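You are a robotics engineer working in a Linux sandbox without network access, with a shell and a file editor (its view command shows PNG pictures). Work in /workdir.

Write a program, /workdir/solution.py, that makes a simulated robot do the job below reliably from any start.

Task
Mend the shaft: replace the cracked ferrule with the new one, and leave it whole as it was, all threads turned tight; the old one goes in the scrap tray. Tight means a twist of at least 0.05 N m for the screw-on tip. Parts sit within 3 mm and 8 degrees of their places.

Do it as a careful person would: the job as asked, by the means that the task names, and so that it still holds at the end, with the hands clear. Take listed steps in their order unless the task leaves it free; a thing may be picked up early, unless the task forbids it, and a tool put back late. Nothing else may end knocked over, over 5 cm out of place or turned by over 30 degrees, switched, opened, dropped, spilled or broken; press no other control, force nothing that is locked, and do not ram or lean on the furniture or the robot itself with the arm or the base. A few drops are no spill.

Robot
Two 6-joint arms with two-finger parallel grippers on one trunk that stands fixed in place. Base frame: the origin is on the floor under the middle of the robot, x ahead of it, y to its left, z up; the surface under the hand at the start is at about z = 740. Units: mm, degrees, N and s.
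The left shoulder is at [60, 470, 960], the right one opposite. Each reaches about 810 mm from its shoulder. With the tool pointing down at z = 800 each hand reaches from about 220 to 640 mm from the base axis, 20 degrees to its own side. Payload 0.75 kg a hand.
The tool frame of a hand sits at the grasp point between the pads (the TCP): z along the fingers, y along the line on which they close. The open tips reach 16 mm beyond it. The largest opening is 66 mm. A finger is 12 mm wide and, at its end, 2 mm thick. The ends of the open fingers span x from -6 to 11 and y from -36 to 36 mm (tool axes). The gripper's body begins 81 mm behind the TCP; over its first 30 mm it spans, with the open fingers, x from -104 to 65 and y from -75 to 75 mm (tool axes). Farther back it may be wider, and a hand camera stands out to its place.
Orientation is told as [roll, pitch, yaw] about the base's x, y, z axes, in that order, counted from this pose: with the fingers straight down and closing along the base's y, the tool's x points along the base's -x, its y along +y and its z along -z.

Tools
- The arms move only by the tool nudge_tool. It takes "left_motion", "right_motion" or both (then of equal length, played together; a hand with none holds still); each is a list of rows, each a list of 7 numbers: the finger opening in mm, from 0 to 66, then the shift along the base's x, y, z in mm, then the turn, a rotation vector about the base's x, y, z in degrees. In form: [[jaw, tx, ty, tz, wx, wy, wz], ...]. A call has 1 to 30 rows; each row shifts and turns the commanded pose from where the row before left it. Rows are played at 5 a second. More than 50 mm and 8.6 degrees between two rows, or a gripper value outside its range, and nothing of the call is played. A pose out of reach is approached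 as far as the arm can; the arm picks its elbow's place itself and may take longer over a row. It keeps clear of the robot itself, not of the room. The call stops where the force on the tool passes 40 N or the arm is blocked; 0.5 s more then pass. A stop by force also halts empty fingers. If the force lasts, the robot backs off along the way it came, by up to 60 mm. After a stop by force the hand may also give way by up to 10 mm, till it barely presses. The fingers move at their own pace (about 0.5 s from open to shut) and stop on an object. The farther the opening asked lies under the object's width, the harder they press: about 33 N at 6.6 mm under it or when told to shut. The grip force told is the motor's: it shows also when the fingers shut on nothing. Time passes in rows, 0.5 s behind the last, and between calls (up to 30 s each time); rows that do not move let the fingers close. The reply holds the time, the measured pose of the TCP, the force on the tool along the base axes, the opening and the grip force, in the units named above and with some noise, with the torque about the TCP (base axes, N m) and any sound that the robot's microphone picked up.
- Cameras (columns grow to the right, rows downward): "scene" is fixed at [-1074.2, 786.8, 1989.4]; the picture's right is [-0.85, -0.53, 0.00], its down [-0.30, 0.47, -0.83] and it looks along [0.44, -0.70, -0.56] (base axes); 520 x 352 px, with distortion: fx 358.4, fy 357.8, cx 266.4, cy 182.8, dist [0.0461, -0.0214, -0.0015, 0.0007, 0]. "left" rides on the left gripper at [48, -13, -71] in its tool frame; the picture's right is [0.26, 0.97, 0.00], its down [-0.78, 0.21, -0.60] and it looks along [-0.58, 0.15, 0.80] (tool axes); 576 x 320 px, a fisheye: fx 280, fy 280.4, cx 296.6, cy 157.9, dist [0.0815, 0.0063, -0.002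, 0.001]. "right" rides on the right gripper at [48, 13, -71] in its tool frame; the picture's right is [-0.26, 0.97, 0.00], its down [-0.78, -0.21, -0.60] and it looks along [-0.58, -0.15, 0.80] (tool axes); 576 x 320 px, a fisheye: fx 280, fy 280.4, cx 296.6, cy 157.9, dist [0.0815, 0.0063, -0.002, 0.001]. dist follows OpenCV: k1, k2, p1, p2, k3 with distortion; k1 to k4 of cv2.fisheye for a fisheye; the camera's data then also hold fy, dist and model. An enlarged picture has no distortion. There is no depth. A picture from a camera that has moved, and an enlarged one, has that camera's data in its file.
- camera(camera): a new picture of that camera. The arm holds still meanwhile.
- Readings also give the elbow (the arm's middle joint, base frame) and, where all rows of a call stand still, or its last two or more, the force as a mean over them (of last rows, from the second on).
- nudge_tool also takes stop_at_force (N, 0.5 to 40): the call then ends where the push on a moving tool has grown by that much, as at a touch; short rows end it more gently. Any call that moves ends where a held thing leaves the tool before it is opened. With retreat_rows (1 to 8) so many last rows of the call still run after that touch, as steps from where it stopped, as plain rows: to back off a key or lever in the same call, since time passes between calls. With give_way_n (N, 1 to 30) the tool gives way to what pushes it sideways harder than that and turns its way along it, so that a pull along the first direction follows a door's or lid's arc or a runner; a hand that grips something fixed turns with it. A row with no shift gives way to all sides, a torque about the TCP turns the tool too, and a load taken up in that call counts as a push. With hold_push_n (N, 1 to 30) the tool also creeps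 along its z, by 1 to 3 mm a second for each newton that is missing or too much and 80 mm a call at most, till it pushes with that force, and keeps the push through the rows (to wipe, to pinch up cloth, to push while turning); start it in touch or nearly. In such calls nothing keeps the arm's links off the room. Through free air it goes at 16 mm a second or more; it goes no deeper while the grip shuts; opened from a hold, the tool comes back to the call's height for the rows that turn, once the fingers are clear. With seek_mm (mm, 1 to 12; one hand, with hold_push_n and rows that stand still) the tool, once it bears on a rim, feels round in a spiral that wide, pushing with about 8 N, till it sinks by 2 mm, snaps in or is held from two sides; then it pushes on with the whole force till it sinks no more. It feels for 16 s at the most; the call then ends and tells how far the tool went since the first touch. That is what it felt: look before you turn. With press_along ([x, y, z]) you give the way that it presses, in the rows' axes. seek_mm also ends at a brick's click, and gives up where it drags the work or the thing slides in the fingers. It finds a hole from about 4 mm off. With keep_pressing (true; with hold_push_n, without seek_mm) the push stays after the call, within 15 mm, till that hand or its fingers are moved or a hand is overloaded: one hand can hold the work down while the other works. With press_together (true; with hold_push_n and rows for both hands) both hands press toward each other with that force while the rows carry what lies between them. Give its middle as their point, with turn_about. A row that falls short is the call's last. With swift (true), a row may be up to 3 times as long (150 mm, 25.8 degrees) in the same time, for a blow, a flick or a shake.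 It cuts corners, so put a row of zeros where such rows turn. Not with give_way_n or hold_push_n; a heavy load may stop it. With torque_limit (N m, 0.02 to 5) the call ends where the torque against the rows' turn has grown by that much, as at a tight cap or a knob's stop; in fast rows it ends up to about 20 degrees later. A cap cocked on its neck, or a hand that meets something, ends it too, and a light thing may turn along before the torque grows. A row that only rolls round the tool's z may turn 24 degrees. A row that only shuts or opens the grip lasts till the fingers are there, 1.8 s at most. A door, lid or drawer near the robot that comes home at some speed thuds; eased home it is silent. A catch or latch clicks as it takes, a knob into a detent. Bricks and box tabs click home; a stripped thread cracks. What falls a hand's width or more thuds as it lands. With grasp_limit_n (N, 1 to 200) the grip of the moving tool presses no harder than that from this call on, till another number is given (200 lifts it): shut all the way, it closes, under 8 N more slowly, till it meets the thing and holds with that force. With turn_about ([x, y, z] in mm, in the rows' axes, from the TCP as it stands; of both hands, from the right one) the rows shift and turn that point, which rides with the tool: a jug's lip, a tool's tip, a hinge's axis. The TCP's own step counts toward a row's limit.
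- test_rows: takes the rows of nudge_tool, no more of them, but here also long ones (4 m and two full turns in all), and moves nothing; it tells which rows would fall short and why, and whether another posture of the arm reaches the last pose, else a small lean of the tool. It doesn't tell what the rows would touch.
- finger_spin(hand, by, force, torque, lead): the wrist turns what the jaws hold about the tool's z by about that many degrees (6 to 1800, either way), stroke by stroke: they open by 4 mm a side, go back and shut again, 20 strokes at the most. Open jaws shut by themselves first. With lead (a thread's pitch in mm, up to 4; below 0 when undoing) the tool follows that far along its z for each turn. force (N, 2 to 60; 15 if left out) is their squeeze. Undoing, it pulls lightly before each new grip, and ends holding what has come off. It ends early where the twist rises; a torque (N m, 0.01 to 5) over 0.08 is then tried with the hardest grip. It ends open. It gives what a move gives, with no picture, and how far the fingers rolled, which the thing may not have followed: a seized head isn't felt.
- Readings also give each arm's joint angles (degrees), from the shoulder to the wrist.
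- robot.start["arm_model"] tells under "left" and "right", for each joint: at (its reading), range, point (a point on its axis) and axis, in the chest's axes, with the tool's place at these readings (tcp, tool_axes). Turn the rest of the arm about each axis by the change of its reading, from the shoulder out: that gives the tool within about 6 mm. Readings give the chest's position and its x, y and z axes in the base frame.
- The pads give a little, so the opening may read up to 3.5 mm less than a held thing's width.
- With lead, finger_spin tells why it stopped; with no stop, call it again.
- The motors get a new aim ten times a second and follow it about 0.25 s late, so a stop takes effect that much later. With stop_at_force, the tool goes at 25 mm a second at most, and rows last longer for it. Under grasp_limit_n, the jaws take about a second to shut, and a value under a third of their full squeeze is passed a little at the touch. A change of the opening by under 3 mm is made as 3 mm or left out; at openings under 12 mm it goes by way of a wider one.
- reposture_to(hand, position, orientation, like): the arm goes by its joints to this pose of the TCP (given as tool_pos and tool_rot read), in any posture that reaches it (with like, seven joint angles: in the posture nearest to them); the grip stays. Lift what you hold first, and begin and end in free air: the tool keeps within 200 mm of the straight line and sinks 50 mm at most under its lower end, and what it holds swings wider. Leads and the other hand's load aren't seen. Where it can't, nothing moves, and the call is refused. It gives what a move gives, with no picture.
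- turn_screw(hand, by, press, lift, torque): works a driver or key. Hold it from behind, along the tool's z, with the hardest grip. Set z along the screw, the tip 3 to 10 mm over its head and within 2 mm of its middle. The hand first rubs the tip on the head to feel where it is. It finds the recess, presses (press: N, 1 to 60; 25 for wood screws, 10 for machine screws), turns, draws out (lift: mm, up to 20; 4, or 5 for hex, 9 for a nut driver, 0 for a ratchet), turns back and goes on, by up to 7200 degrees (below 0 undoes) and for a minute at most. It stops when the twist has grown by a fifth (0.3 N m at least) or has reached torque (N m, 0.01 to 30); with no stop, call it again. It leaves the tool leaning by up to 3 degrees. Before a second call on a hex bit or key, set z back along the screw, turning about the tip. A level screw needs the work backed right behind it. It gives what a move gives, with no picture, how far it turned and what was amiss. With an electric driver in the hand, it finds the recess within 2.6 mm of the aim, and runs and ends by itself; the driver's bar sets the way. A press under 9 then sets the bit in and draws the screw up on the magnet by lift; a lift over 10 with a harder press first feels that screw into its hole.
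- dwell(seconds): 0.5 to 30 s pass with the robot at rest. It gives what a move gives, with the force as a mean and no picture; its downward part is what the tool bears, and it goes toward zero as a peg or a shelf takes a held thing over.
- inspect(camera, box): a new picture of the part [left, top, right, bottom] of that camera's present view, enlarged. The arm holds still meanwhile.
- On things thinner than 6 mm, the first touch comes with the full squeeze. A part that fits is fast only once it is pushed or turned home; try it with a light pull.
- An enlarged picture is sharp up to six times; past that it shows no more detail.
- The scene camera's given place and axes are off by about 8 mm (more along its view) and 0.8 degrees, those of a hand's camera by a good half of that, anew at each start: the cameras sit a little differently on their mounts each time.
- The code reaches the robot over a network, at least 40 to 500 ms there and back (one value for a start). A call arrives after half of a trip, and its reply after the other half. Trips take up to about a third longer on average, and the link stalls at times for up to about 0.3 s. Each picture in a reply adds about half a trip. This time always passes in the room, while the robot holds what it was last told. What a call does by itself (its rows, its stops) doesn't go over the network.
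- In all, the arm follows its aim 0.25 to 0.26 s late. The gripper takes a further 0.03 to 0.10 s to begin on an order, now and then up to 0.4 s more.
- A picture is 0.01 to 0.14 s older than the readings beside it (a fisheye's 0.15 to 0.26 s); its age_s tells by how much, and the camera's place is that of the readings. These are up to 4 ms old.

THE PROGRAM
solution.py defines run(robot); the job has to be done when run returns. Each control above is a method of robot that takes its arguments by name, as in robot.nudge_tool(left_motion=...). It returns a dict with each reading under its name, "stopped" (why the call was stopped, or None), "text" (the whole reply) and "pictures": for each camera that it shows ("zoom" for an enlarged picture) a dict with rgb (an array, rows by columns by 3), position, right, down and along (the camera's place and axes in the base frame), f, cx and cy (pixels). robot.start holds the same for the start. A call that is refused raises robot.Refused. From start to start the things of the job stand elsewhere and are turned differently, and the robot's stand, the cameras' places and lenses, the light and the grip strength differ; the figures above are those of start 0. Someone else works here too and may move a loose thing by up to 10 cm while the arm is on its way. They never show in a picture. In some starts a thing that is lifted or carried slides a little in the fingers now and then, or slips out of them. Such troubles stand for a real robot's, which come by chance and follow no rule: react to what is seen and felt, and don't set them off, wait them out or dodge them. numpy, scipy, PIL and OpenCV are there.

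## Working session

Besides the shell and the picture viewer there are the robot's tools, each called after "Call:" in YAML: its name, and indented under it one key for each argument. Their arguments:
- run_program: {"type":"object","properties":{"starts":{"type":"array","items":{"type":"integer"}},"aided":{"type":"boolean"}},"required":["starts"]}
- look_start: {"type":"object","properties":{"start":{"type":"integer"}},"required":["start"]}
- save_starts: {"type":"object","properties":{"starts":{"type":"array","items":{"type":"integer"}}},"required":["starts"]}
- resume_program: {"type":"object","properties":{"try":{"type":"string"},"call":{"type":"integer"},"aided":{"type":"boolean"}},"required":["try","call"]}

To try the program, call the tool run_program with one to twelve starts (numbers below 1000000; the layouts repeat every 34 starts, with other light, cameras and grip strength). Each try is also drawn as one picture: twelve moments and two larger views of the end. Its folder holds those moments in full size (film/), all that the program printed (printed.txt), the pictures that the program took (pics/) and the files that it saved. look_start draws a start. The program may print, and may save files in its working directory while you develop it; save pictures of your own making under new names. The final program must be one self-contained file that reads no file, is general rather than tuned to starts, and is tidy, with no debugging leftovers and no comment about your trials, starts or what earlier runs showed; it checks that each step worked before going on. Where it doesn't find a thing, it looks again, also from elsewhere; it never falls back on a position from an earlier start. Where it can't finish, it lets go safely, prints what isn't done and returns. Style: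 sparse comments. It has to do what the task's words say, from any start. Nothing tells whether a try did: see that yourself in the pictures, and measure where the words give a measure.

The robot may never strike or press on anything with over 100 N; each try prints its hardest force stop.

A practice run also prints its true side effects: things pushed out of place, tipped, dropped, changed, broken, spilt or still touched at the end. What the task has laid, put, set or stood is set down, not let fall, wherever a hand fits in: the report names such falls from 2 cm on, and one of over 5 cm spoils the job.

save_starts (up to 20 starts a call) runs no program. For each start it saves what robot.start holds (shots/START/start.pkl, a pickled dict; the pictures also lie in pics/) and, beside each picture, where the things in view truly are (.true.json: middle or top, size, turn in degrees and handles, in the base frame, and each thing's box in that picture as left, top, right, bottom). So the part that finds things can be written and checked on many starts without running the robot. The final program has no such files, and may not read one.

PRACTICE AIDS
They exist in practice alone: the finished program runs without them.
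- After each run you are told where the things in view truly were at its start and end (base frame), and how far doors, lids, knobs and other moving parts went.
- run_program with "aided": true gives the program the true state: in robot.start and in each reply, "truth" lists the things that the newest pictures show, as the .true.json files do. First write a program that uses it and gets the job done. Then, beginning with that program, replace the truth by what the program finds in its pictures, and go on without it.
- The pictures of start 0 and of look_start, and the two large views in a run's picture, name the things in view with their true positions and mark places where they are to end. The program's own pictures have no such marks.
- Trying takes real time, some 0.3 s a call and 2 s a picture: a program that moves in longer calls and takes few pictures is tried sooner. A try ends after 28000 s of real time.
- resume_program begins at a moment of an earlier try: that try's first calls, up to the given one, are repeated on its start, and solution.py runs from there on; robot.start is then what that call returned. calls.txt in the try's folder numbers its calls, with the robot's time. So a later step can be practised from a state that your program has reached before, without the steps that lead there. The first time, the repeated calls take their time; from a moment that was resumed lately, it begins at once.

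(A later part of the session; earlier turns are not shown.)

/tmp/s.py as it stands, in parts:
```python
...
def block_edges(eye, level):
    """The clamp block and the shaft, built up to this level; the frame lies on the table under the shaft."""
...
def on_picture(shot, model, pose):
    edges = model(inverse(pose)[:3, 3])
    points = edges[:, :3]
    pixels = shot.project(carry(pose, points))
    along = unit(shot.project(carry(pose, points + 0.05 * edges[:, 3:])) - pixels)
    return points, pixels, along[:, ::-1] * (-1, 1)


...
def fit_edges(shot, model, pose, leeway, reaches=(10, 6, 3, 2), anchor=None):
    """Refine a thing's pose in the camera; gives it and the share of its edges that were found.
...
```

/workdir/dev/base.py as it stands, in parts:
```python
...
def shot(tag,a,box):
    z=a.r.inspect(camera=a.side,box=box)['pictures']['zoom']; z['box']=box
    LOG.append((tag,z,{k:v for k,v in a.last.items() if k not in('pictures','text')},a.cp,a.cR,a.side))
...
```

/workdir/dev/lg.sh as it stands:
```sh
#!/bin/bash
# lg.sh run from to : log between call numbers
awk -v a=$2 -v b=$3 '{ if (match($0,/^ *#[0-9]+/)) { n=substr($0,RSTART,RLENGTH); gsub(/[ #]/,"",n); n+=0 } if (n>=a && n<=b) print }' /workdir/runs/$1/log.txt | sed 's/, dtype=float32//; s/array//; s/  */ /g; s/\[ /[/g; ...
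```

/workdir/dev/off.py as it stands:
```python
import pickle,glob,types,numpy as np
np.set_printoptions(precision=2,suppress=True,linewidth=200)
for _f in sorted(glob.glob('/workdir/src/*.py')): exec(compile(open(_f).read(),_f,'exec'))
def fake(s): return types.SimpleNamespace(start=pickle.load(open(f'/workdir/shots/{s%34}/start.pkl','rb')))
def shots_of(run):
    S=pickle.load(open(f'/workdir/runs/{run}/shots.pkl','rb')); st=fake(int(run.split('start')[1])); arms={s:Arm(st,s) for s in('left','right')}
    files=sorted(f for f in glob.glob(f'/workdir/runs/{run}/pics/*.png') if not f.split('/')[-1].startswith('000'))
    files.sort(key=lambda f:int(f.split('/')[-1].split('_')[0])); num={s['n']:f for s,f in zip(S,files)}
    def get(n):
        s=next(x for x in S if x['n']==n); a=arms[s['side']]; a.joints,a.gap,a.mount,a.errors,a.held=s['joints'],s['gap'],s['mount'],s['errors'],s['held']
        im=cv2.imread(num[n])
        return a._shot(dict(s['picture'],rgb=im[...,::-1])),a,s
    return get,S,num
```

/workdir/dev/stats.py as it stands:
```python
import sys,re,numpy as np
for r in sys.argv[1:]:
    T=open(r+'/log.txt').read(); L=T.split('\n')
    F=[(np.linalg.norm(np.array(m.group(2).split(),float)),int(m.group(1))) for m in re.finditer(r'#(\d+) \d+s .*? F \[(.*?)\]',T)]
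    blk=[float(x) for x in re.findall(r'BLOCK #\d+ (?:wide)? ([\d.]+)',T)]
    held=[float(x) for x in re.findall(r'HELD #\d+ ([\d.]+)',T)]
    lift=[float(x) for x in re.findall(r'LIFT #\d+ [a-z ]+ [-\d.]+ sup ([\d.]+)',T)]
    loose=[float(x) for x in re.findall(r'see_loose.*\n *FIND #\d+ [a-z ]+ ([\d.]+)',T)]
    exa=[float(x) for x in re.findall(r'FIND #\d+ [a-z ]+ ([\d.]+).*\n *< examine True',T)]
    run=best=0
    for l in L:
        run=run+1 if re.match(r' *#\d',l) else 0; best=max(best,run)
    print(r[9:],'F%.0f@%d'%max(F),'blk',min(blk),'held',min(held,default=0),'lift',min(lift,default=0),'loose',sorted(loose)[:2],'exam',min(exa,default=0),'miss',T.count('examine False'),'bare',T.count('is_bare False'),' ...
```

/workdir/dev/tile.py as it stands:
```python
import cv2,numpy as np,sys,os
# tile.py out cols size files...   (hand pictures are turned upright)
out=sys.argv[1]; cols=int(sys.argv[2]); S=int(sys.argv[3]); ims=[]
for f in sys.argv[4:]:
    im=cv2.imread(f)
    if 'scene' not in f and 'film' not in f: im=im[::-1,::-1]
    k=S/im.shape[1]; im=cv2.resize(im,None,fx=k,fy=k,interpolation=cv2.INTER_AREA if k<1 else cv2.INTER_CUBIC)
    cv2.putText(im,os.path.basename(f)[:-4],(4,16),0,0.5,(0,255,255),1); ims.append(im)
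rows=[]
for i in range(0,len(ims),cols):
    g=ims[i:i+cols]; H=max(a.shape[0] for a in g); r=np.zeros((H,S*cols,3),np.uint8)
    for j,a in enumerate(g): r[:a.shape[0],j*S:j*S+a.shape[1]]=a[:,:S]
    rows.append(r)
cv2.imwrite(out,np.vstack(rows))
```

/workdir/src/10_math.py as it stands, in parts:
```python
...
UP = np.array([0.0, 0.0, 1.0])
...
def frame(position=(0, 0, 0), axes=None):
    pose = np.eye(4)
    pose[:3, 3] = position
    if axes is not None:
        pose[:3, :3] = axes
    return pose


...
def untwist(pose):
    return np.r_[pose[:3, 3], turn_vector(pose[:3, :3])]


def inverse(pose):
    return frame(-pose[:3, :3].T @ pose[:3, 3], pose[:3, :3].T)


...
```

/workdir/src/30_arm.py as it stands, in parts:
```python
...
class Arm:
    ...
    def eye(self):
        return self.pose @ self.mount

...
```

```bash
cd /workdir; python3 dev/stats.py runs/042_*; cat dev/tight.py; python3 dev/tight.py runs/042_* | cut -c1-220; dev/lg.sh 042_start148 258 345 | cut -c1-110
```

```text
start137 F10@157 blk 0.78 held 0.66 lift 0.82 loose [0.85, 0.92] exam 0.78 miss 1 bare 0 run 8 low ['-0.4', '-0.5', '-0.4', '-0.2', '0.0', '-2.0'] chk ['0.1', '-0.3', '-0.4']
start138 F9@302 blk 0.83 held 0.72 lift 0.77 loose [0.87, 0.97] exam 0.83 miss 0 bare 0 run 9 low ['0.1', '-0.7', '-1.0', '0.3', '-1.1', '-2.0'] chk ['0.3', '-0.1', '0.1']
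start139 F12@329 blk 0.78 held 0.74 lift 0.55 loose [0.85, 0.85] exam 0.79 miss 3 bare 0 run 8 low ['-0.1', '0.3', '0.1', '4.4', '-0.1', '-1.0'] chk ['0.3', '0.1', '-0.4']
start140 F9@291 blk 0.71 held 0.79 lift 0.5 loose [0.86, 0.88] exam 0.75 miss 0 bare 0 run 11 low ['-1.0', '0.5', '0.4', '-0.5', '-1.9'] chk ['0.3', '0.1', '-0.3']
start141 F11@292 blk 0.8 held 0.7 lift 0.4 loose [0.91, 0.92] exam 0.8 miss 0 bare 0 run 8 low ['-0.7', '-0.0', '-1.0', '0.4', '-1.6'] chk ['0.1', '-0.3', '-0.4']
start144 F11@213 blk 0.83 held 0.8 lift 0.7 loose [0.87, 0.94] exam 0.76 miss 2 bare 0 run 8 low ['-0.7', '-0.6', '0.3', '5.9', '-1.4', '-1.1', '-0.4', '-1.8'] chk ['0.2', '-0.0', '-0.4']
start145 F12@172 blk 0.67 held 0.76 lift 0.79 loose [0.92, 0.94] exam 0.82 miss 0 bare 0 run 12 low ['-0.5', '0.0', '0.1', '6.5', '0.2', '-1.7'] chk ['0.3', '-0.0', '0.1']
start146 F10@129 blk 0.83 held 0.81 lift 0.81 loose [0.02, 0.93] exam 0.8 miss 2 bare 0 run 12 low ['-0.5', '-0.7', '-1.0', '-0.1', '4.8', '-1.7'] chk ['0.1', '-0.3', '-0.2']
start147 F9@337 blk 0.78 held 0.61 lift 0.49 loose [0.79, 0.83] exam 0.8 miss 0 bare 0 run 8 low ['-1.5', '-1.0', '0.3', '-0.1', '0.1', '-0.9', '-2.1'] chk ['0.2', '-0.1', '0.7']
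start148 F10@143 blk 0.76 held 0.73 lift 0.53 loose [0.16, 0.91] exam 0.81 miss 2 bare 0 run 9 low ['-0.4', '-0.4', '0.4', '0.7', '-2.0', '0.6', '-0.1', '-1.7'] chk ['0.2', '-0.2', '-0.4']
start149 F11@89 blk 0.79 held 0.82 lift 0.75 loose [0.82, 0.91] exam 0.75 miss 0 bare 0 run 9 low ['0.2', '0.4', '0.4', '0.6', '-0.1', '0.1', '-1.9', '-0.0'] chk ['0.2', '-0.3', '-0.4']
start150 F14@228 blk 0.19 held 0.83 lift 0.88 loose [0.85, 0.91] exam 0.79 miss 0 bare 0 run 8 low ['-1.0', '-0.9', '-0.1', '7.6', '-0.1', '-1.7'] chk ['0.3', '-0.2', '-0.2']
import sys,re
for r in sys.argv[1:]:
    L=open(r+'/log.txt').read(); i=L.rfind('> screw_on')
    if i<0: continue
    out=[]
    for l in L[i:].split('\n'):
        m=re.search(r'RESIST (\S+)',l)
        if m: out.append('%d'%round(100*float(m.group(1))))
        m=re.search(r'LIFT #\d+ tip (\S+)(?:.*yaw (\S+))?',l)
        if m: out.append('[%s %s]'%(m.group(1),(m.group(2) or '').replace('.0','')))
    print(r[5:],' '.join(out[-int(45):]))
042_start137 -2 -1 1 3 1 5 -4 0 3 -2 3 0 [0.82 ] 0 0 1 1 1 0 4 3 1 -1 2 -2 [0.27 ] 4 0 1 0 0 2 0 0 0 -2 -1 -3 [-0.46 ] 4 10 13 12 14 [-0.45 ]
042_start138 0 -2 -2 2 0 1 1 1 1 0 [0.91 ] 1 -2 1 -4 2 0 0 1 -3 1 1 1 [0.44 ] 3 1 3 -1 4 1 -1 1 4 2 4 2 [-0.04 ] 1 6 8 8 10 12 11 [0.12 ]
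042_start139 1 -5 -3 0 4 -3 [0.63 ] 0 -5 1 0 0 -3 [0.38 ] -2 -2 2 -4 2 1 [0.11 ] 0 -7 3 2 3 -2 [-0.2 ] -2 -2 -1 -1 0 4 [-0.32 ] 8 13 10 7 6 5 6 13 15 [-0.45 ]
042_start140 2 3 -3 4 1 4 2 [0.59 ] 2 6 2 0 -1 2 3 3 2 2 0 2 [0.08 ] 4 1 0 -1 2 -2 -2 1 0 0 0 -1 [-0.41 ] 0 8 7 5 8 10 7 15 7 12 [-0.38 ]
042_start141 3 -1 -1 3 1 2 1 0 0 1 3 [0.73 ] 0 2 2 1 4 4 -2 1 2 0 0 1 [-0.09 ] 4 -1 -2 5 3 0 3 1 -2 0 -1 0 [-0.43 ] 2 6 13 13 14 13 [-0.4 ]
042_start144 0 4 3 3 7 2 2 0 2 0 [0.76 ] -2 -1 0 5 2 1 5 -1 -1 -2 4 2 [0.24 ] 0 1 -1 -1 3 -1 -1 3 -3 1 2 5 [-0.2 ] 6 4 12 6 14 9 10 [-0.43 ]
042_start145 3 1 -1 2 0 1 -1 -1 2 3 -1 2 [0.69 ] 1 2 2 0 3 1 -2 -3 0 -2 -3 4 [0.11 ] 0 2 -2 1 0 2 1 1 3 0 0 2 [-0.35 ] 3 10 9 11 13 [0.11 ]
042_start146 2 1 1 0 1 1 -1 4 -2 -2 [0.94 ] 7 2 0 1 3 -2 1 -2 7 0 0 1 3 3 [0.06 ] 0 1 5 1 2 5 2 4 5 -3 5 2 [-0.39 ] 5 10 10 12 10 [-0.22 ]
042_start147 5 1 5 4 1 0 0 1 2 -3 [0.74 ] -1 2 2 4 -2 1 1 1 1 1 1 1 [0.25 ] 2 -2 0 -1 0 0 -2 0 2 2 2 5 [-0.31 ] 10 10 6 7 11 6 9 [0.78 ]
042_start148 0 0 0 -1 5 1 1 -2 1 2 0 2 [0.66 ] 0 2 0 -1 0 0 0 5 5 0 2 0 [0.13 ] -1 1 0 2 -2 -2 0 -1 -2 4 0 1 [-0.31 ] 4 10 12 12 15 [-0.49 ]
042_start149 3 2 1 [3.43 ] -1 [2.87 ] 0 [2.3 ] 6 [1.84 ] -3 [1.18 ] 0 1 -1 0 2 2 1 0 -1 -1 4 3 [0.73 ] 3 4 3 1 1 -2 0 1 -1 0 4 -1 [0.21 ] 7 2 12 12 11 10 [-0.45 ]
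042_start150 0 -1 2 2 1 3 [0.83 ] -2 -1 5 1 0 -4 2 2 1 -2 2 0 [0.35 ] 0 -1 -1 -1 -2 3 0 1 2 1 0 3 [-0.08 ] 9 7 5 7 6 5 8 13 7 9 9 [-0.29 ]
 #258 402s l [-97.32 63.25 246.35] y-57 l-22.2 F [2.74 -4.06 0.33] M [-0.01, -0.04, -0.01] g 66.1 0.0 
 #260 405s l [-101.1 -1.77 246.62] y-1 l-21.6 F [-1.67 2.77 -0.29] M [0.07, 0.04, -0.04] g 66.1 0.0 
 #262 409s l [-27.7 126.34 241.66] y-74 l-22.0 F [2.81 -3.5 0.14] M [-0.11, -0.01, 0.0] g 66.1 0.1 
 < survey ..
 MAP tray (([374., -93.]), '', -68) [563.48 35.62]
 < map_bench ..
 > search collar .. 0
 > examine collar [332. 64.5 748.] 0
 #264 414s l [-63.22 27.53 155.78] y-56 l3.9 F [0.15 -0.25 0.75] M [0.06, 0.03, 0.02] g 49.8 0.0 
 FIND #265 collar 0.83 [333.29 63.35 743.84] tilt 0.0 col1 cr0 
 < examine True
 < search True
 > pick collar [330.73 63.35 760.58]
 #266 418s l [-61.8 0.57 155.22] y0 l25.0 F [0.23 -0.55 1.02] M [0.05, 0.01, 0.08] g 25.8 0.0 
 #267 420s l [-61.35 1.35 61.79] y0 l25.1 F [0.7 0. 1.6] M [0.08, 0.02, 0.06] g 25.8 0.1 
 > see_loose collar
 FIND #268 collar 0.91 [332.77 62.72 743.89] tilt 0.0 col1 cr0 
 #269 422s l [-53.16 0.97 20.73] y0 l24.9 F [-0.1 2.1 2.] M [0.06, 0.0, 0.09] g 25.8 0.0 
 > see_loose collar
 FIND #270 collar 0.97 [332.92 62.38 744.24] tilt 0.0 col1 cr0 
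 #271 424s l [-52.65 -0.64 19.25] y0 l24.9 F [-1.23 2.77 0.97] M [0.03, 0.02, 0.04] g 25.8 0.0 
 #272 425s l [-49.77 -0.92 9.72] y-0 l25.0 F [-0.9 2.1 1.5] M [0.04, -0.01, 0.04] g 25.8 0.1 
 #273 426s l [-48.22 -0.44 6.15] y-0 l24.9 F [0.6 -0.6 0.9] M [0.05, 0.03, 0.05] g 25.8 0.0 
 #274 428s l [-48.21 -0.87 6.16] y0 l24.9 F [-0.2 -1.2 -1.9] M [-0.04, -0.02, -0.02] g 25.8 0.1 
 #275 429s l [-50.84 1.85 4.87] y0 l25.1 F [0.5 -4. -2.2] M [0.05, 0.01, 0.02] g 25.8 0.1 
 #276 430s l [-50.45 0.87 5.56] y-0 l25.0 F [0.3 -0.1 -1.8] M [-0.05, -0.04, -0.06] g 25.8 0.0 
 #277 431s l [-50.22 0.57 5.96] y-0 l25.1 F [0.2 -0.6 -0.8] M [0.0, 0.01, 0.05] g 25.8 0.0 
 #278 432s l [-49.54 0.33 6.45] y-0 l25.1 F [-1. 2.4 0.5] M [0.03, 0.01, -0.03] g 25.8 0.1 
 #279 434s l [-48.75 0.53 6.46] y-0 l25.1 F [-0.36 0.51 -0.09] M [0.01, 0.01, 0.0] g 12.0 17.7 
 HOLD [5.25 -0. 16.] 25.12
 #280 436s l [-48.32 -2.06 155.17] y-0 l24.8 F [0.1 -1. -2.5] M [-0.05, -0.03, -0.02] g 12.0 17.9 
 HELD #281 0.86 [4.97 0.02 15.92] 25.18 tilt 0.34 
 > put_on collar
 #282 441s l [3.19 -2.17 155.5] y-60 l24.9 F [2.31 -3.27 -0.91] M [0.04, 0.07, 0.0] g 12.0 17.8 
 #283 442s l [3.23 -3.18 134.77] y-60 l25.2 F [0.6 0.2 0.8] M [0.09, 0.01, -0.03] g 12.0 17.0 
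 HELD #284 0.84 [5.02 0.01 15.94] 25.27 tilt 0.21 
 BLOCK #285 0.81 [-0.02 0.05 0.46 0.02 0.17 -0.05]
 #286 444s l [3.14 -2.8 125.36] y-60 l25.5 F [0.9 -0.3 1.] M [0.03, 0.04, 0.02] g 12.0 18.0 
 #287 445s l [1.69 -3.13 124.68] y-60 l25.2 F [-1.6 2.1 1.1] M [-0.04, -0.04, -0.03] g 12.0 17.5 
 #288 446s l [2.12 -4.64 125.9] y-60 l25.4 F [-0.6 0.8 0.7] M [0.08, 0.09, 0.03] g 12.0 17.3 
 BLOCK #289 0.76 [0.45 -0.84 -1.03 0.07 0.05 -0.11]
 #290 448s l [2.01 -3.67 123.93] y-60 l25.2 F [-0.9 1.8 0.6] M [-0.06, -0.03, 0.01] g 12.0 17.3 
 > lower [385.28 64.17 874.56] 1.5 5.5
 #291 449s l [1.99 -3.73 122.33] y-60 l25.1 F [-1.6 1.5 0.9] M [-0.03, -0.03, -0.02] g 12.0 17.2 
 #292 450s l [2.67 -4.36 122.66] y-60 l25.4 F [0. -0.5 1.6] M [0.06, 0.03, -0.02] g 12.0 17.0 
 #293 451s l [2.23 -3.58 119.77] y-60 l25.3 F [0.4 -0.3 0.5] M [0.05, 0.03, -0.02] g 12.0 17.5 
 #294 453s l [2.66 -4.41 120.25] y-60 l25.6 F [-2.2 3.5 3.] M [0.14, 0.04, -0.01] g 12.0 17.5 
 #295 454s l [2.64 -4.58 119.93] y-60 l25.7 F [-0.6 0.8 4.7] M [0.11, 0.04, 0.01] g 11.8 17.8 
 #296 456s l [2.75 -4.71 119.67] y-60 l25.8 F [-2.5 3.4 4.9] M [-0.01, 0.07, 0.04] g 12.0 17.6 
 #297 457s l [2.89 -5.27 118.01] y-60 l26.1 F [-1.1 2.7 5.5] M [0.05, 0.11, 0.01] g 12.0 16.9 
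 < lower -2.08
 #298 459s l [2.78 -3.65 133.48] y-60 l25.1 F [0.1 -0.3 -0.7] M [-0.05, -0.08, -0.03] g 12.0 16.9 
 HELD #299 0.81 [5.74 -0. 14.61] 42.38 tilt 17.23 
 > put_away
 > is_bare [464. 133.5 740.] (-0.04, -0.03) 18
 #300 461s l [0.93 -3.69 154.24] y-60 l25.1 F [0.3 -0.2 -1.4] M [-0.09, -0.04, 0.0] g 12.0 17.5 
 #301 463s l [58.02 92.32 156.51] y-40 l4.3 F [-2.62 2.45 -0.3] M [-0.07, -0.02, -0.01] g 12.0 16.6 
 < is_bare True
 > set_down [465.45 138.91 758.66] [464. 133.5 740.]
 #303 468s l [78.28 68.38 154.75] y-105 l42.1 F [3.25 -1.5 -0.64] M [0.04, 0.07, -0.05] g 12.0 17.8 
 #304 470s l [76.99 66.66 26.79] y-105 l41.8 F [-2.2 0.9 1.1] M [0.03, 0.04, -0.1] g 12.0 17.4 
 HELD #305 0.79 [5.63 -0.01 14.99] 42.14 tilt 0.39 
 #306 473s l [76.11 66.11 12.99] y-105 l42.2 F [-2.2 0.6 1.5] M [-0.01, 0.05, -0.06] g 12.0 17.5 
 > lower [465.45 138.91 758.89] 1.5 6
 #307 474s l [75.44 66.73 11.36] y-105 l42.2 F [-1. -0.1 1.] M [0.0, -0.05, -0.01] g 12.0 17.2 
 #308 475s l [76.04 66.26 10.76] y-105 l42.3 F [-1. 0.7 1.1] M [-0.01, 0.01, -0.06] g 12.0 18.1 
 #309 476s l [75.52 66.6 8.55] y-105 l42.2 F [-1.8 0.4 2.3] M [0.03, 0.06, -0.06] g 12.0 17.9 
 #310 478s l [75.53 66.7 7.76] y-105 l42.3 F [-3.1 1.1 2.5] M [0.02, 0.04, -0.03] g 12.0 17.3 
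 #311 479s l [76.17 66.08 7.9] y-105 l42.4 F [-2.6 1.5 3.9] M [0.02, 0.07, -0.03] g 12.0 17.7 
 #312 480s l [78.41 64.51 7.77] y-105 l42.6 F [-4. 1.9 4.5] M [0.06, -0.01, 0.03] g 12.0 17.8 
 #313 482s l [78.55 64.38 7.73] y-105 l42.8 F [-0.9 -0.3 8.] M [0.0, 0.06, -0.05] g 12.0 17.8 
 < lower 0.65
 #314 483s l [79.86 64.68 7.08] y-104 l43.0 F [0.4 -0.63 6.56] M [0.02, 0.08, -0.05] g 22.7 0.0 
 #315 485s l [79.96 63.79 26.28] y-105 l43.2 F [3.2 -1.4 -2.1] M [-0.02, -0.05, 0.07] g 23.0 0.0 
 TROUBLE the collar does not go onto the shaft
> recover collar
 #316 486s l [79.97 63.87 26.47] y-104 l43.2 F [2.47 -1.23 -2.19] M [-0.01, -0.02, 0.03] g 30.0 0.1 
 #317 488s l [80.17 63.06 154.65] y-104 l43.4 F [0.7 -0.7 -2.8] M [-0.04, -0.01, 0.05] g 30.0 0.0 
 #318 489s l [80.31 63.7 154.56] y-104 l43.1 F [0.2 0.3 0.2] M [-0.02, 0.02, -0.02] g 30.0 0.0 
 > check_shaft collar
 #319 493s l [-8.53 18.08 156.23] y-52 l29.8 F [1.94 -3.04 -0.77] M [0.04, 0.09, 0.05] g 50.1 0.1 
 #320 494s l [-7.6 17.55 145.63] y-51 l30.1 F [0.2 0. 1.5] M [0.02, 0.03, 0.0] g 50.1 0.1 
 BLOCK #321 0.93 [-0.32 1.04 0.44 -0.1 0.11 0.18]
 LIFT #321 collar None sup 0.27 col0 cr1 
 #322 498s l [-17.92 9.14 153.95] y-12 l29.9 F [-0.89 2.22 0.14] M [-0.04, 0.0, 0.0] g 50.1 0.0 
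 #323 499s l [-17.85 8.75 145.86] y-11 l29.8 F [-0.6 0.2 1.8] M [0.04, 0.03, 0.05] g 50.1 0.0 
 BLOCK #324 0.91 [-0.17 -0.42 -0.05 0.21 0.06 -0.21]
 LIFT #324 collar None sup 0.26 col0 cr1 
> fit collar
 > fetch collar [386.43 62.22 840.] ..
 > locate collar
 > examine collar [466.23 131.25 744.64] 0
 #325 503s l [62.84 93.54 153.37] y-40 l4.1 F [-2.24 2.36 -0.2] M [-0.01, -0.09, 0.0] g 50.1 0.1 
 FIND #326 collar 0.88 [466.57 131.07 744.45] tilt 0.0 col1 cr0 
 < examine True
 > pick collar [466.76 130.38 760.48]
 #327 506s l [81.84 66.89 154.71] y-75 l11.8 F [-2.41 2.03 0.23] M [0.07, 0.0, -0.07] g 26.0 0.1 
 #328 509s l [83.03 64.82 58.54] y-75 l11.9 F [0.2 -0.6 1.1] M [0.06, 0.03, -0.04] g 26.0 0.1 
 > see_loose collar
 FIND #329 collar 0.95 [466.56 130.03 744.79] tilt 0.0 col1 cr0 
 #330 510s l [80.42 63.55 20.32] y-75 l11.8 F [-0.1 0.6 1.4] M [0.01, -0.01, 0.01] g 26.0 0.1 
 > see_loose collar
 FIND #331 collar 0.92 [465.94 129.61 744.6] tilt 0.0 col1 cr0 
 #332 512s l [79.35 64.82 16.17] y-75 l11.6 F [-2.25 1.93 1.01] M [0.01, -0.01, 0.01] g 26.0 0.1 
 #333 514s l [80.47 63.51 7.59] y-75 l11.9 F [-2.7 1.5 0.4] M [0.07, 0.02, 0.01] g 26.0 0.0 
 #334 515s l [80.11 62.3 6.57] y-75 l12.2 F [-0.5 0. 0.3] M [0.06, 0.02, -0.04] g 26.0 0.0 
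 #335 516s l [79.58 63.5 3.81] y-75 l11.9 F [-1.2 0.3 2.3] M [0.05, 0.06, -0.01] g 26.0 0.1 
 #336 517s l [80.86 64.09 2.76] y-75 l12.0 F [3.4 -2.5 -2.1] M [0.03, 0.07, 0.0] g 26.0 0.1 
 #337 518s l [80.66 63.55 3.2] y-75 l12.1 F [0.4 -0.7 -2.5] M [-0.01, -0.05, -0.01] g 26.0 0.0 
 #338 520s l [80.61 63.84 4.1] y-75 l12.1 F [0.4 -0.5 -2.4] M [0.0, -0.06, -0.03] g 26.0 0.0 
 #339 521s l [81.93 62.7 6.] y-75 l12.2 F [1.02 -0.98 -0.81] M [0.04, -0.02, -0.03] g 11.8 17.5 
 HOLD [5.33 -0. 16.28] 12.17
 #340 523s l [81.92 62.47 153.76] y-75 l12.0 F [0.3 -0.1 -2.7] M [-0.06, -0.03, 0.02] g 11.8 17.3 
 HELD #341 0.85 [4.53 0.02 15.6] 12.09 tilt 0.18 
 > put_on collar
 #342 526s l [-0.31 -2.95 155.26] y-60 l12.1 F [2.81 -3.75 -0.37] M [0.04, 0.05, 0.0] g 11.8 17.3 
 #343 527s l [1.87 -3.67 137.08] y-60 l12.3 F [0.8 0.1 1.1] M [0.08, 0.05, 0.03] g 11.8 18.0 
 HELD #344 0.85 [4.56 0.03 15.55] 12.18 tilt 0.14 
 #345 529s l [1.4 -3.08 132.95] y-60 l11.8 F [-1.8 1.3 0.1] M [0.07, 0.04, 0.01] g 11.8 17.6 
 BLOCK #346 0.87 [-0.17 -0.15 0.73 0.19 -0.02 0.05]
```

```bash
cd /workdir && for r in 137 139 140 141 147 148 150; do grep -H "LIFT.*sup 0\.[3-6]\|BLOCK #[0-9]* *\(wide\)\? 0\.[0-6]" runs/042_start$r/log.txt | sed 's/runs.042_//; s/.log.txt: */ /' | cut -c1-110; done; grep -H "LIFT.*sup 0\.[3-6]" runs/038_start1{08,09,19,21,27,29,30,32,33,34,35}/log.txt | sed 's/runs.038_//; s/.log.txt: */ /'
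```

```text
start139 LIFT #214 cracked ferrule 0.21 sup 0.55 col1 cr1 
start140 LIFT #94 tip None sup 0.39 col1 cr1 
start140 LIFT #140 cracked ferrule 0.29 sup 0.5 col1 cr1 
start141 LIFT #98 tip 7.19 sup 0.4 col1 cr1 
start147 LIFT #265 new ferrule 0.24 sup 0.61 col1 cr0 
start147 LIFT #311 collar -0.14 sup 0.67 col1 cr0 
start147 LIFT #437 tip 0.78 sup 0.49 col1 cr0 
start148 LIFT #149 cracked ferrule 0.34 sup 0.53 col1 cr1 
start150 BLOCK #11 wide 0.25 [ 14.8  -24.08 -14.83  -1.   -13.78  -0.98]
start150 BLOCK #15 wide 0.19 [ 4.   -9.28  1.65  3.06 -5.14 -1.54]
start130 LIFT #145 cracked ferrule 0.3 sup 0.63 col1 cr1 
start133 LIFT #96 tip 8.92 sup 0.56 col1 cr1 
```

```bash
cd /workdir && R=runs/042_start; python3 dev/tile.py view/a.png 4 400 ${R}139/v214_lift.jpg ${R}140/v094_lift.jpg ${R}140/v140_lift.jpg ${R}141/v098_lift.jpg ${R}147/v437_lift.jpg ${R}148/v149_lift.jpg ${R}150/v011_block.jpg ${R}150/v015_block.jpg; dev/lg.sh 042_start150 0 26 | cut -c1-130
```

```text
> find_shaft None
 #1 1s l [262.18 122.4 1074.7] y-0 l-0.4 F [0.2 -1.7 0.7] M [0.05, 0.05, 0.0] g 66.0 0.0 
 #2 4s l [319.29 172.35 1004.95] y-55 l-9.9 F [0.31 -0.53 1.58] M [0.07, 0.01, -0.01] g 66.0 0.0 
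 #4 7s r [304.12 -180.61 1070.1] y0 l-0.6 F [-1. -0.3 -0.1] M [0.04, -0.03, -0.02] g 66.0 0.1 
 #5 10s r [318.52 -172.53 1005.25] y55 l-9.8 F [-1.34 -1.61 -0.44] M [-0.03, 0.07, -0.03] g 66.0 0.1 
 #7 16s l [-161.85 492.2 304.52] y-0 l0.2 F [1.69 -0.15 0.5] M [-0.05, 0.0, 0.01] g 66.0 0.1 
 > learn
 #8 19s r [-7.29 -25.49 174.18] y46 l5.7 F [-2.51 -2.6 -0.36] M [-0.1, -0.01, -0.01] g 40.1 0.0 
 MOUNT True [44.18 15.84 -71.71 -25.72 -33.71 101.14]
 BLOCK #11 wide 0.25 [14.8 -24.08 -14.83 -1. -13.78 -0.98]
 #12 25s r [13.12 -26.52 174.49] y81 l6.1 F [-2.27 -1.69 -0.26] M [0.0, -0.05, -0.02] g 40.1 0.1 
 MOUNT True [44.31 16.16 -71.54 -25.72 -33.98 101.21]
 BLOCK #15 wide 0.19 [4. -9.28 1.65 3.06 -5.14 -1.54]
 #16 32s r [-21.93 -20.41 173.79] y11 l5.8 F [3.73 4.05 0.44] M [-0.04, 0.04, -0.03] g 40.1 0.0 
 MOUNT True [44.38 16.33 -71.39 -25.71 -34.13 101.21]
 BLOCK #19 wide 0.97 [-3.41 7.21 -3.91 -3.68 -2.75 0.08]
 #20 39s r [21.24 -28.74 155.83] y97 l19.8 F [0.64 0.66 1.33] M [-0.08, 0.03, 0.01] g 40.1 0.1 
 BLOCK #21 0.89 [-1.19 0.45 0.8 0.16 0.88 0.35]
 #22 45s r [-33.57 -13.9 154.] y-3 l19.4 F [2.54 4.7 -0.39] M [-0.04, 0.07, -0.05] g 40.1 0.1 
 BLOCK #23 0.97 [0.11 -0.01 -0.34 -0.16 -0.34 -0.11]
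STANCE (0, np.float64(-72.52899408676289), np.float64(167.4710059132371)) [438.86 -56.85 740.] 0.17 [-0.8 -0.36 0.45 4.48 -0.98 -1
> locate new ferrule
 > map_bench 7
 > survey [438.86 -56.85 740.] 300 7
 #24 47s r [-33.46 -14.05 154.05] y-3 l19.6 F [2.62 4.25 -0.49] M [-0.03, 0.07, -0.02] g 66.0 0.1 
 #26 52s r [-149.17 -65.25 244.14] y87 l-22.1 F [-1.66 -3.8 -1.25] M [0.07, -0.07, 0.05] g 66.0 0.1 
```

View /workdir/view/a.png

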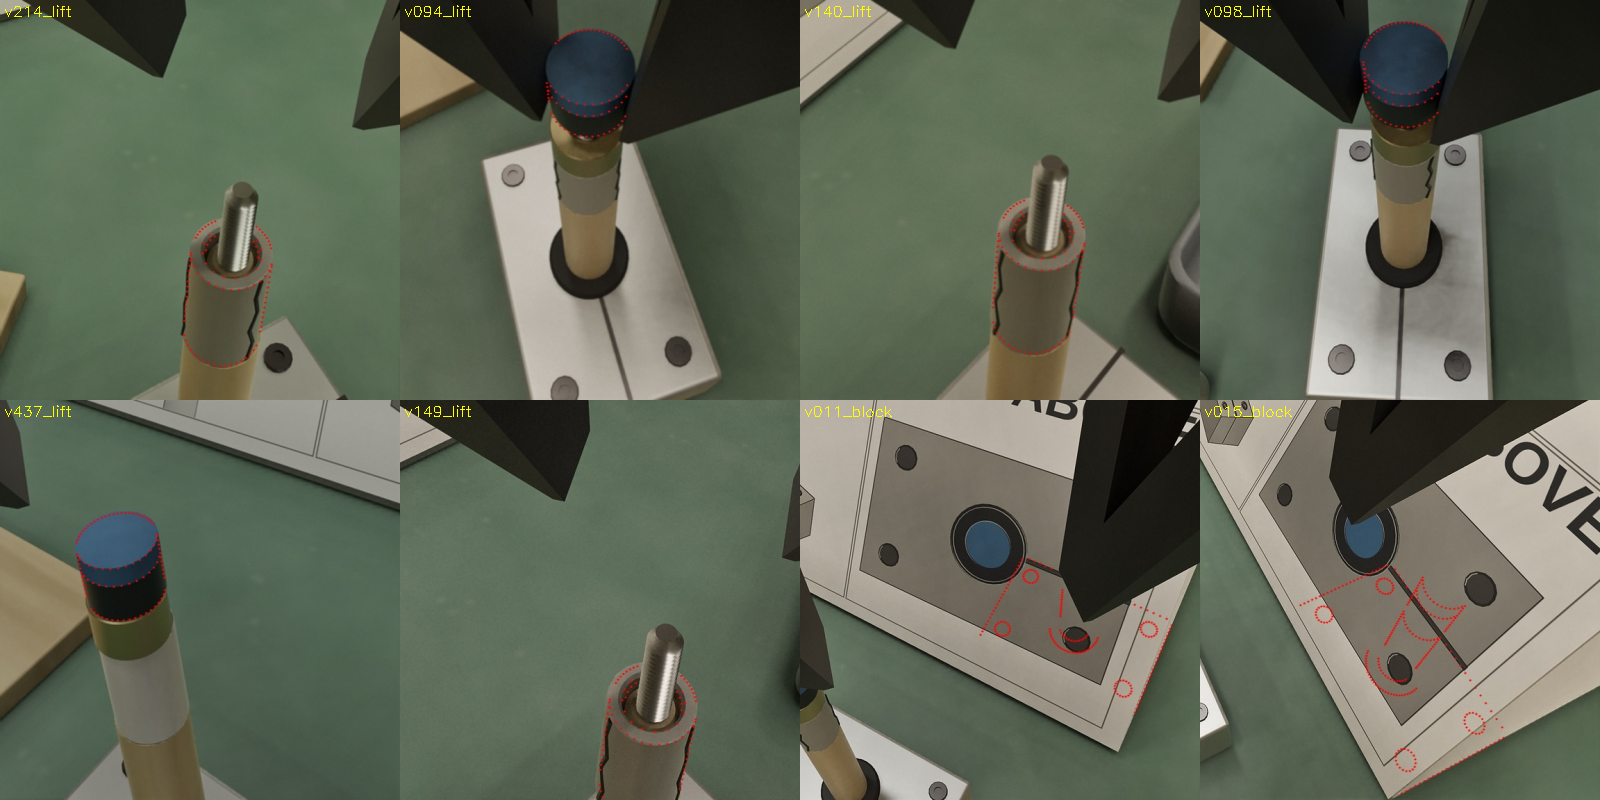

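```bash
cd /workdir && grep -H "LIFT.*None" runs/03[0-9]*/log.txt runs/04*/log.txt | sed 's/.*LIFT #[0-9]* //' | awk '{k=$1" "$(NF-1); s=$(NF-2); n[k]++; if(s>m[k])m[k]=s} END{for(k in n)print k,n[k],m[k]}'; grep -H "LIFT.*None sup 0.[3-9]" runs/03[0-9]*/log.txt runs/04*/log.txt | sed 's/runs.//; s/.log.txt: */ /'| tail -20;  dev/lg.sh 042_start147 430 440 | cut -c1-120; dev/lg.sh 042_start147 262 266 | cut -c1-120; grep "BLOCK" runs/042_start147/log.txt | awk '{printf "%s:%s ",$2,$3}'; sed -n 90,227p src/20_vision.py
```

```text
new yaw 30 180
tip yaw 97 180
cracked yaw 14 90
collar col0 6 0.29
tip col0 4 0.22
tip 26.0 8 yaw
tip col1 8 0.39
tip -90.0 8 yaw
new col0 12 0.21
collar -57.0 10 yaw
collar yaw 102 180
tip 27.0 8 yaw
030_start1 LIFT #100 tip None sup 0.39 col1 cr1 ERR [ -0.09   2.   -11.  ] tilt 0 yaw 134.0
030_start1 LIFT #238 collar None sup 0.35 col0 cr1 ERR [166.52  35.78 100.  ] tilt 0 yaw -66.0
032_start22 LIFT #113 tip None sup 0.3 col0 cr1 ERR [ -11.3 -140.9  108. ] tilt 180 yaw 33.0
032_start22 LIFT #205 cracked ferrule None sup 0.3 col0 cr0 ERR [-15.4  174.15  76.  ] tilt 0 yaw -151.0
032_start22 LIFT #298 collar None sup 0.34 col0 cr1 ERR [-50.88 -95.54 100.  ] tilt 0 yaw -75.0
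032_start22 LIFT #301 collar None sup 0.35 col0 cr1 ERR [-50.88 -95.54 100.  ] tilt 0 yaw -75.0
032_start28 LIFT #259 collar None sup 0.34 col0 cr1 ERR [ 47.24  -5.15 100.  ] tilt 0 yaw -107.0
032_start28 LIFT #262 collar None sup 0.3 col0 cr1 ERR [ 47.24  -5.15 100.  ] tilt 0 yaw -107.0
032_start29 LIFT #138 collar None sup 0.38 col0 cr1 ERR [ -48.17 -110.72  100.  ] tilt 0 yaw -88.0
033_start19 LIFT #160 collar None sup 0.33 col0 cr1 ERR [-36.03  -7.87 100.  ] tilt 0 yaw 117.0
033_start19 LIFT #271 collar None sup 0.31 col0 cr1 ERR [-36.03  -7.87 100.  ] tilt 0 yaw 117.0
033_start19 LIFT #284 collar None sup 0.31 col0 cr1 ERR [-36.03  -7.87 100.  ] tilt 0 yaw 117.0
034_start1 LIFT #730 collar None sup 0.32 col0 cr1 ERR [325.62 103.03 700.  ] tilt 0 yaw -57.0 stale
035_start19 LIFT #282 collar None sup 0.32 col0 cr1 ERR [-93.67  81.38  96.  ] tilt 180 yaw 164.0
035_start19 LIFT #292 collar None sup 0.3 col0 cr1 ERR [-93.67  81.38  96.  ] tilt 180 yaw 164.0
035_start19 LIFT #303 collar None sup 0.33 col0 cr1 ERR [-93.67  81.38  96.  ] tilt 180 yaw 164.0
035_start21 LIFT #397 collar None sup 0.3 col0 cr1 ERR [-34.27  19.53  97.  ] tilt 90 yaw 29.0
037_start14 LIFT #187 collar None sup 0.32 col0 cr1 ERR [-13.93 -18.05  74.  ] tilt 180 yaw 12.0
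042_start140 LIFT #94 tip None sup 0.39 col1 cr1 
 #430 771s r [0.3 -0.5 110.51] y132 l-0.9 F [0.5 -1.5 0.1] M [0.05, 0.01, 0.06] g 11.9 26.3 
 RESIST 0.057
 #431 772s r [0.43 -0.82 110.4] y127 l-0.9 F [2. 2.5 3.6] M [-0.08, 0.05, 0.08] g 11.9 26.0 
 RESIST 0.086
 #432 773s r [0.42 -0.81 110.49] y127 l-0.9 F [0.34 0.16 0.7] M [0.07, -0.05, 0.02] g 23.1 0.0 
 < screw_on True
 #433 775s r [-0.05 -0.84 127.43] y127 l-1.0 F [0.3 -0.3 -1.7] M [0.09, -0.02, 0.01] g 23.1 0.2 
 > check_shaft tip
 #434 776s r [-0.56 -1.2 153.04] y127 l-1.0 F [-0.1 -0.3 -1.6] M [0.03, -0.06, 0.0] g 23.1 0.0 
 #435 780s r [4.58 -19.17 155.33] y53 l29.7 F [2.01 2.9 -0.45] M [-0.1, 0.04, 0.03] g 50.2 0.1 
 #436 782s r [5.23 -19.67 147.8] y53 l30.2 F [0. 0.5 0.9] M [-0.03, 0.04, 0.02] g 50.2 0.0 
 BLOCK #437 0.82 [2.11 2.29 -2.91 0.31 0.14 0.09]
 LIFT #437 tip 0.78 sup 0.49 col1 cr0 
 < check_shaft 0.78
> scrap cracked ferrule
 > map_bench 6
 > survey [383.84 -45.65 740.] 300 6
 #438 784s r [3.68 -22.56 148.56] y53 l30.0 F [0.09 0.02 1.11] M [-0.04, 0.02, -0.01] g 66.0 0.0 
 #440 788s r [-94.03 -64.58 245.47] y88 l-21.9 F [-1.78 -3.49 -0.92] M [0.07, -0.06, -0.02] g 66.0 0.1 
 #262 509s r [-1.24 4.87 153.76] y105 l30.5 F [0.7 0.7 -1.8] M [0.05, -0.05, -0.05] g 23.1 0.0 
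 #263 513s r [5.38 -19.32 154.96] y53 l30.0 F [2.1 3. -0.77] M [-0.03, 0.09, -0.02] g 50.2 0.0 
 #264 514s r [5.81 -20.05 147.26] y53 l30.3 F [0.7 -0.9 1.4] M [-0.05, 0.05, 0.0] g 50.2 0.0 
 BLOCK #265 0.8 [0.97 0.92 -1.59 0.04 0.21 0.16]
 LIFT #265 new ferrule 0.24 sup 0.61 col1 cr0 
 < check_shaft 0.24
> fit collar
 > fetch collar [383.84 -45.65 840.] ..
 > locate collar
 > examine collar [283. -1.47 742.96] 0
 #266 518s r [-97.83 18.02 154.17] y64 l4.0 F [-1.67 -2.69 -0.08] M [0.06, -0.01, -0.04] g 50.2 0.1 
 FIND #267 collar 0.84 [283.09 -0.96 744.18] tilt 0.0 col1 cr0 
 < examine True
 > pick collar [283.59 -0.46 760.22]
#11:wide #13:0.87 #15:0.96 #36:0.87 #38:0.85 #44:0.85 #50:0.83 #57:0.84 #66:0.83 #71:0.83 #76:0.85 #83:0.84 #88:0.83 #93:0.84 #101:0.91 #121:0.93 #123:0.93 #147:0.91 #149:0.93 #193:wide #195:0.96 #197:0.78 #245:0.96 #248:0.89 #265:0.8 #281:0.92 #283:0.95 #291:0.93 #293:0.94 #311:0.79 #328:0.85 #330:0.85 #341:0.85 #349:0.87 #356:0.87 #362:0.86 #368:0.85 #373:0.86 #390:0.86 #406:0.86 #423:0.86 #437:0.82     return ring[ring[:, 2] > top - DOME_HEIGHT]


def unhidden(edges, eye, radius, low, high):
    """The edges that an upright cylinder on the z axis does not hide."""
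    start = edges[:, :3]
    way = eye - start
    square = (way[:, :2] ** 2).sum(1)
    middle = -(start[:, :2] * way[:, :2]).sum(1) / square
    spare = middle ** 2 - ((start[:, :2] ** 2).sum(1) - radius ** 2) / square
    half = np.sqrt(np.maximum(spare, 0))
    ends = start[:, 2] + np.clip([middle - half, middle + half], 0, 1) * way[:, 2]
    hidden = (spare > 0) & (middle + half > 0) & (ends.max(0) > low) & (ends.min(0) < high)
    return edges[~hidden]


def finger_edges(gap):
    edges = []
    for side in (-1, 1):
        near = np.array([8.64, side * gap / 2, FINGERTIP])
        far = np.array([-1.2, side * (gap / 2 - 0.15), FINGERTIP - 0.5])
        outer = near + (0, side * 1.78, -0.45)
        edges += [line(near, far, 20), line(near, outer, 4),
                  line(far, far + 22 * np.array([-0.358, side * 0.1, -1]), 20),
                  line(outer, outer + 18 * np.array([0.222, side * 0.4, -1]), 20)]
    return np.vstack(edges)


def finger_hulls(gap):
    """Convex pieces of the two fingers, each given by cross-sections: z, then the ranges of x and y."""
    pieces = [[(16, -1.2, 8.7, -0.1, 1.8), (-32, -18.5, 19.8, 1.0, 22)],
              [(-30, -18, 20, 1.0, 22), (-42, -23, 28, 1.5, 25), (-54, -25, 30, 2, 26), (-62, -23, 26, 2, 26)],
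              [(-60, -21, 22, 2, 26), (-81, -21, 22, 2, 26)]]
    return [np.array([(x, side * (gap / 2 + y), z) for z, *span in piece for x in span[:2] for y in span[2:]])
            for piece in pieces for side in (-1, 1)]


def block_edges(eye, level):
    """The clamp block and the shaft, built up to this level; the frame lies on the table under the shaft."""
    toward = bearing(eye)
    corners = np.array([[23.8, 37.05, 24.95], [23.8, -37.05, 24.95],
                        [-23.8, -37.05, 24.95], [-23.8, 37.05, 24.95]])
    flat = [arc((x, y, 26.25), 3.5, 0, 180, 18) for x in (-15, 15) for y in (-29.05, 29.05)]
    for a, b in zip(corners, np.roll(corners, 1, 0)):
        if (eye - a)[:2] @ (a + b)[:2] < 0:
            flat.append(line(a, b, 24))
    edges = [unhidden(np.vstack(flat), eye, RADIUS + 0.8, 25, 120), flanks(eye, 6.53, 38, 79, 16),
             arc((0, 0, 25.8), 10.95, toward, 80, 30), arc((0, 0, 28.95), 6.6, toward, 65, 14)]
    edges += [arc(UP * seam, RADIUS, toward, 65, 14) for seam in (80, 100, 108) if seam <= level]
    if level > 80:
        edges.append(flanks(eye, RADIUS, 81, min(level, 108) - 1, 12))
    else:
        edges.append(flanks(eye, 4.0, 88, 98, 6))
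    if level < STUD_TOP:
        edges.append(flanks(eye, 2.5, max(level, 102), 112, 6))
    return np.vstack(edges)


def on_picture(shot, model, pose):
    edges = model(inverse(pose)[:3, 3])
    points = edges[:, :3]
    pixels = shot.project(carry(pose, points))
    along = unit(shot.project(carry(pose, points + 0.05 * edges[:, 3:])) - pixels)
    return points, pixels, along[:, ::-1] * (-1, 1)


def edge_peaks(shot, pixels, normals, reach):
    """Offsets along the normals, and the strength of the colour edge at each (0 where none)."""
    steps = np.arange(-reach - 2, reach + 2.1, 0.5)
    across = pixels[:, None] + steps[None, :, None] * normals[:, None]
    sideways = (normals[:, ::-1] * (-1.5, 1.5))[:, None]
    before, middle, after = (shot.colours(across + k * sideways) for k in (-1, 0, 1))
    slope = np.linalg.norm(np.gradient(before + middle + after, axis=1), axis=2) / 1.5
    skew = np.linalg.norm(after - before, axis=2) / 3
    left, peak, right = slope[:, :-4], slope[:, 2:-2], slope[:, 4:]
    is_peak = (peak >= slope[:, 1:-3]) & (peak > slope[:, 3:-1]) & (peak > 1.6) & (skew[:, 2:-2] < 0.5 * peak)
    shift = np.clip(0.5 * (left - right) / np.minimum(left - 2 * peak + right, -1e-6), -0.5, 0.5)
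    return steps[2:-2] + shift, np.where(is_peak, peak, 0.0)


def fit_edges(shot, model, pose, leeway, reaches=(10, 6, 3, 2), anchor=None):
    """Refine a thing's pose in the camera; gives it and the share of its edges that were found.

    leeway is how far the pose may be from anchor, along and about the thing's own axes.
    """
    anchor = pose if anchor is None else anchor
    stiffness = 1.0 / np.square(leeway)
    support = 0.0
    for reach in reaches:
        points, pixels, normals = on_picture(shot, model, pose)
        seen = shot.shows(pixels)
        if seen.sum() < 16:
            return pose, 0.0
        points, pixels, normals = points[seen], pixels[seen], normals[seen]
        offsets, strength = edge_peaks(shot, pixels, normals, reach)
        slopes = np.stack([((shot.project(carry(pose @ twist(step), points)) - pixels) * normals).sum(1)
                           for step in 0.02 * np.eye(6)], 1) / 0.02
        drift = untwist(inverse(anchor) @ pose)
        merit = strength / (strength + 4.0)
        rows, change = np.arange(len(points)), np.zeros(6)
        for width in np.geomspace(reach, max(0.7, reach / 4), 6):
            misses = offsets - (slopes @ change)[:, None]
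            weights = merit / (1 + (misses / width) ** 2) ** 2
            best = weights.argmax(1)
            weighted = slopes.T * weights[rows, best] / max(1.0, width)
            change = np.linalg.solve(weighted @ slopes + np.diag(stiffness),
                                     weighted @ offsets[rows, best] - stiffness * drift)
        pose = pose @ twist(change)
        support = float(((abs(offsets - (slopes @ change)[:, None]) < 1.2) & (strength > 0)).any(1).mean())
    return pose, support


def search_edges(shot, model, poses, reach, keep=1, shrink=3):
    """Slide each guessed pose over the picture by up to reach pixels; gives the best few, moved there."""
    small = cv2.resize(shot.rgb, None, fx=1 / shrink, fy=1 / shrink, interpolation=cv2.INTER_AREA)
    down, right = np.gradient(cv2.GaussianBlur(small, (0, 0), 0.7), axis=(0, 1))
    field = ((right + 1j * down) ** 2).sum(2)
    field *= cv2.resize(shot.clear, small.shape[1::-1], interpolation=cv2.INTER_NEAREST) / (abs(field) + 40)
    span = int(reach / shrink) + 1
    side = 2 * span + 1
    field = np.pad(field, side).astype(np.complex64)
    found = []
    for pose in poses:
        _, pixels, normals = on_picture(shot, model, pose)
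        corners = np.round((pixels + 0.5) / shrink - 0.5).astype(int) + side - span
        total = np.zeros((side, side), np.float32)
        for (u, v), normal in zip(corners, ((normals @ (1, -1j)) ** 2).astype(np.complex64)):
            if 0 <= u <= field.shape[1] - side and 0 <= v <= field.shape[0] - side:
                total += (field[v:v + side, u:u + side] * normal).real
        for _ in range(keep):
            v, u = np.unravel_index(total.argmax(), total.shape)
            middle = pixels.mean(0)
            old, new = shot.ray(middle), shot.ray(middle + shrink * (np.array([u, v]) - span))
            found.append((total[v, u] / len(pixels), frame(axes=turn(np.degrees(np.cross(old, new)))) @ pose))
            total[max(v - 3, 0):v + 4, max(u - 3, 0):u + 4] = -1e9
    return [pose for _, pose in sorted(found, key=lambda item: -item[0])[:keep]]
```

```bash
cd /workdir && cat dev/tile.py; cat > dev/t.py <<'EOF'
exec(open('/workdir/dev/off.py').read())
ims=[]
for run,n in (('042_start147',437),('042_start147',311),('042_start137',411)):
    get,S,num=shots_of(run)
    n=min(num,key=lambda k:abs(k-n)); shot,a,s=get(n)
    guess=inverse(a.eye)@s['block']; model=lambda e:block_edges(e,120)
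    pose,sup=fit_edges(shot,model,guess,[4,4,4,1,1,1]); print(n,sup,shot.size,untwist(inverse(s['block']@frame(110*UP))@a.eye@pose@frame(110*UP)))
    im=np.ascontiguousarray(shot.rgb[...,::-1]).astype(np.uint8)
    for u in on_picture(shot,model,pose)[1]: cv2.circle(im,tuple(int(v) for v in u*16),14,(0,0,255),-1,16,4)
    ims.append(cv2.resize(im,(520,520)))
cv2.imwrite('/workdir/view/a.png',np.hstack(ims))
EOF
python3 dev/t.py
```

```text
import cv2,numpy as np,sys,os
# tile.py out cols size files...   (hand pictures are turned upright)
out=sys.argv[1]; cols=int(sys.argv[2]); S=int(sys.argv[3]); ims=[]
for f in sys.argv[4:]:
    im=cv2.imread(f)
    if 'scene' not in f and 'film' not in f: im=im[::-1,::-1]
    k=S/im.shape[1]; im=cv2.resize(im,None,fx=k,fy=k,interpolation=cv2.INTER_AREA if k<1 else cv2.INTER_CUBIC)
    cv2.putText(im,os.path.basename(f)[:-4],(4,16),0,0.5,(0,255,255),1); ims.append(im)
rows=[]
for i in range(0,len(ims),cols):
    g=ims[i:i+cols]; H=max(a.shape[0] for a in g); r=np.zeros((H,S*cols,3),np.uint8)
    for j,a in enumerate(g): r[:a.shape[0],j*S:j*S+a.shape[1]]=a[:,:S]
    rows.append(r)
cv2.imwrite(out,np.vstack(rows))
437 0.8210526315789474 [576 576] [ 2.11  2.29 -2.91  0.31  0.14  0.09]
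311 0.7582417582417582 [576 576] [ 1.03  0.68 -1.68  0.2  -0.05  0.24]
411 0.8977272727272727 [576 576] [-0.07  0.65  0.47 -0.24 -0.18 -0.22]
```

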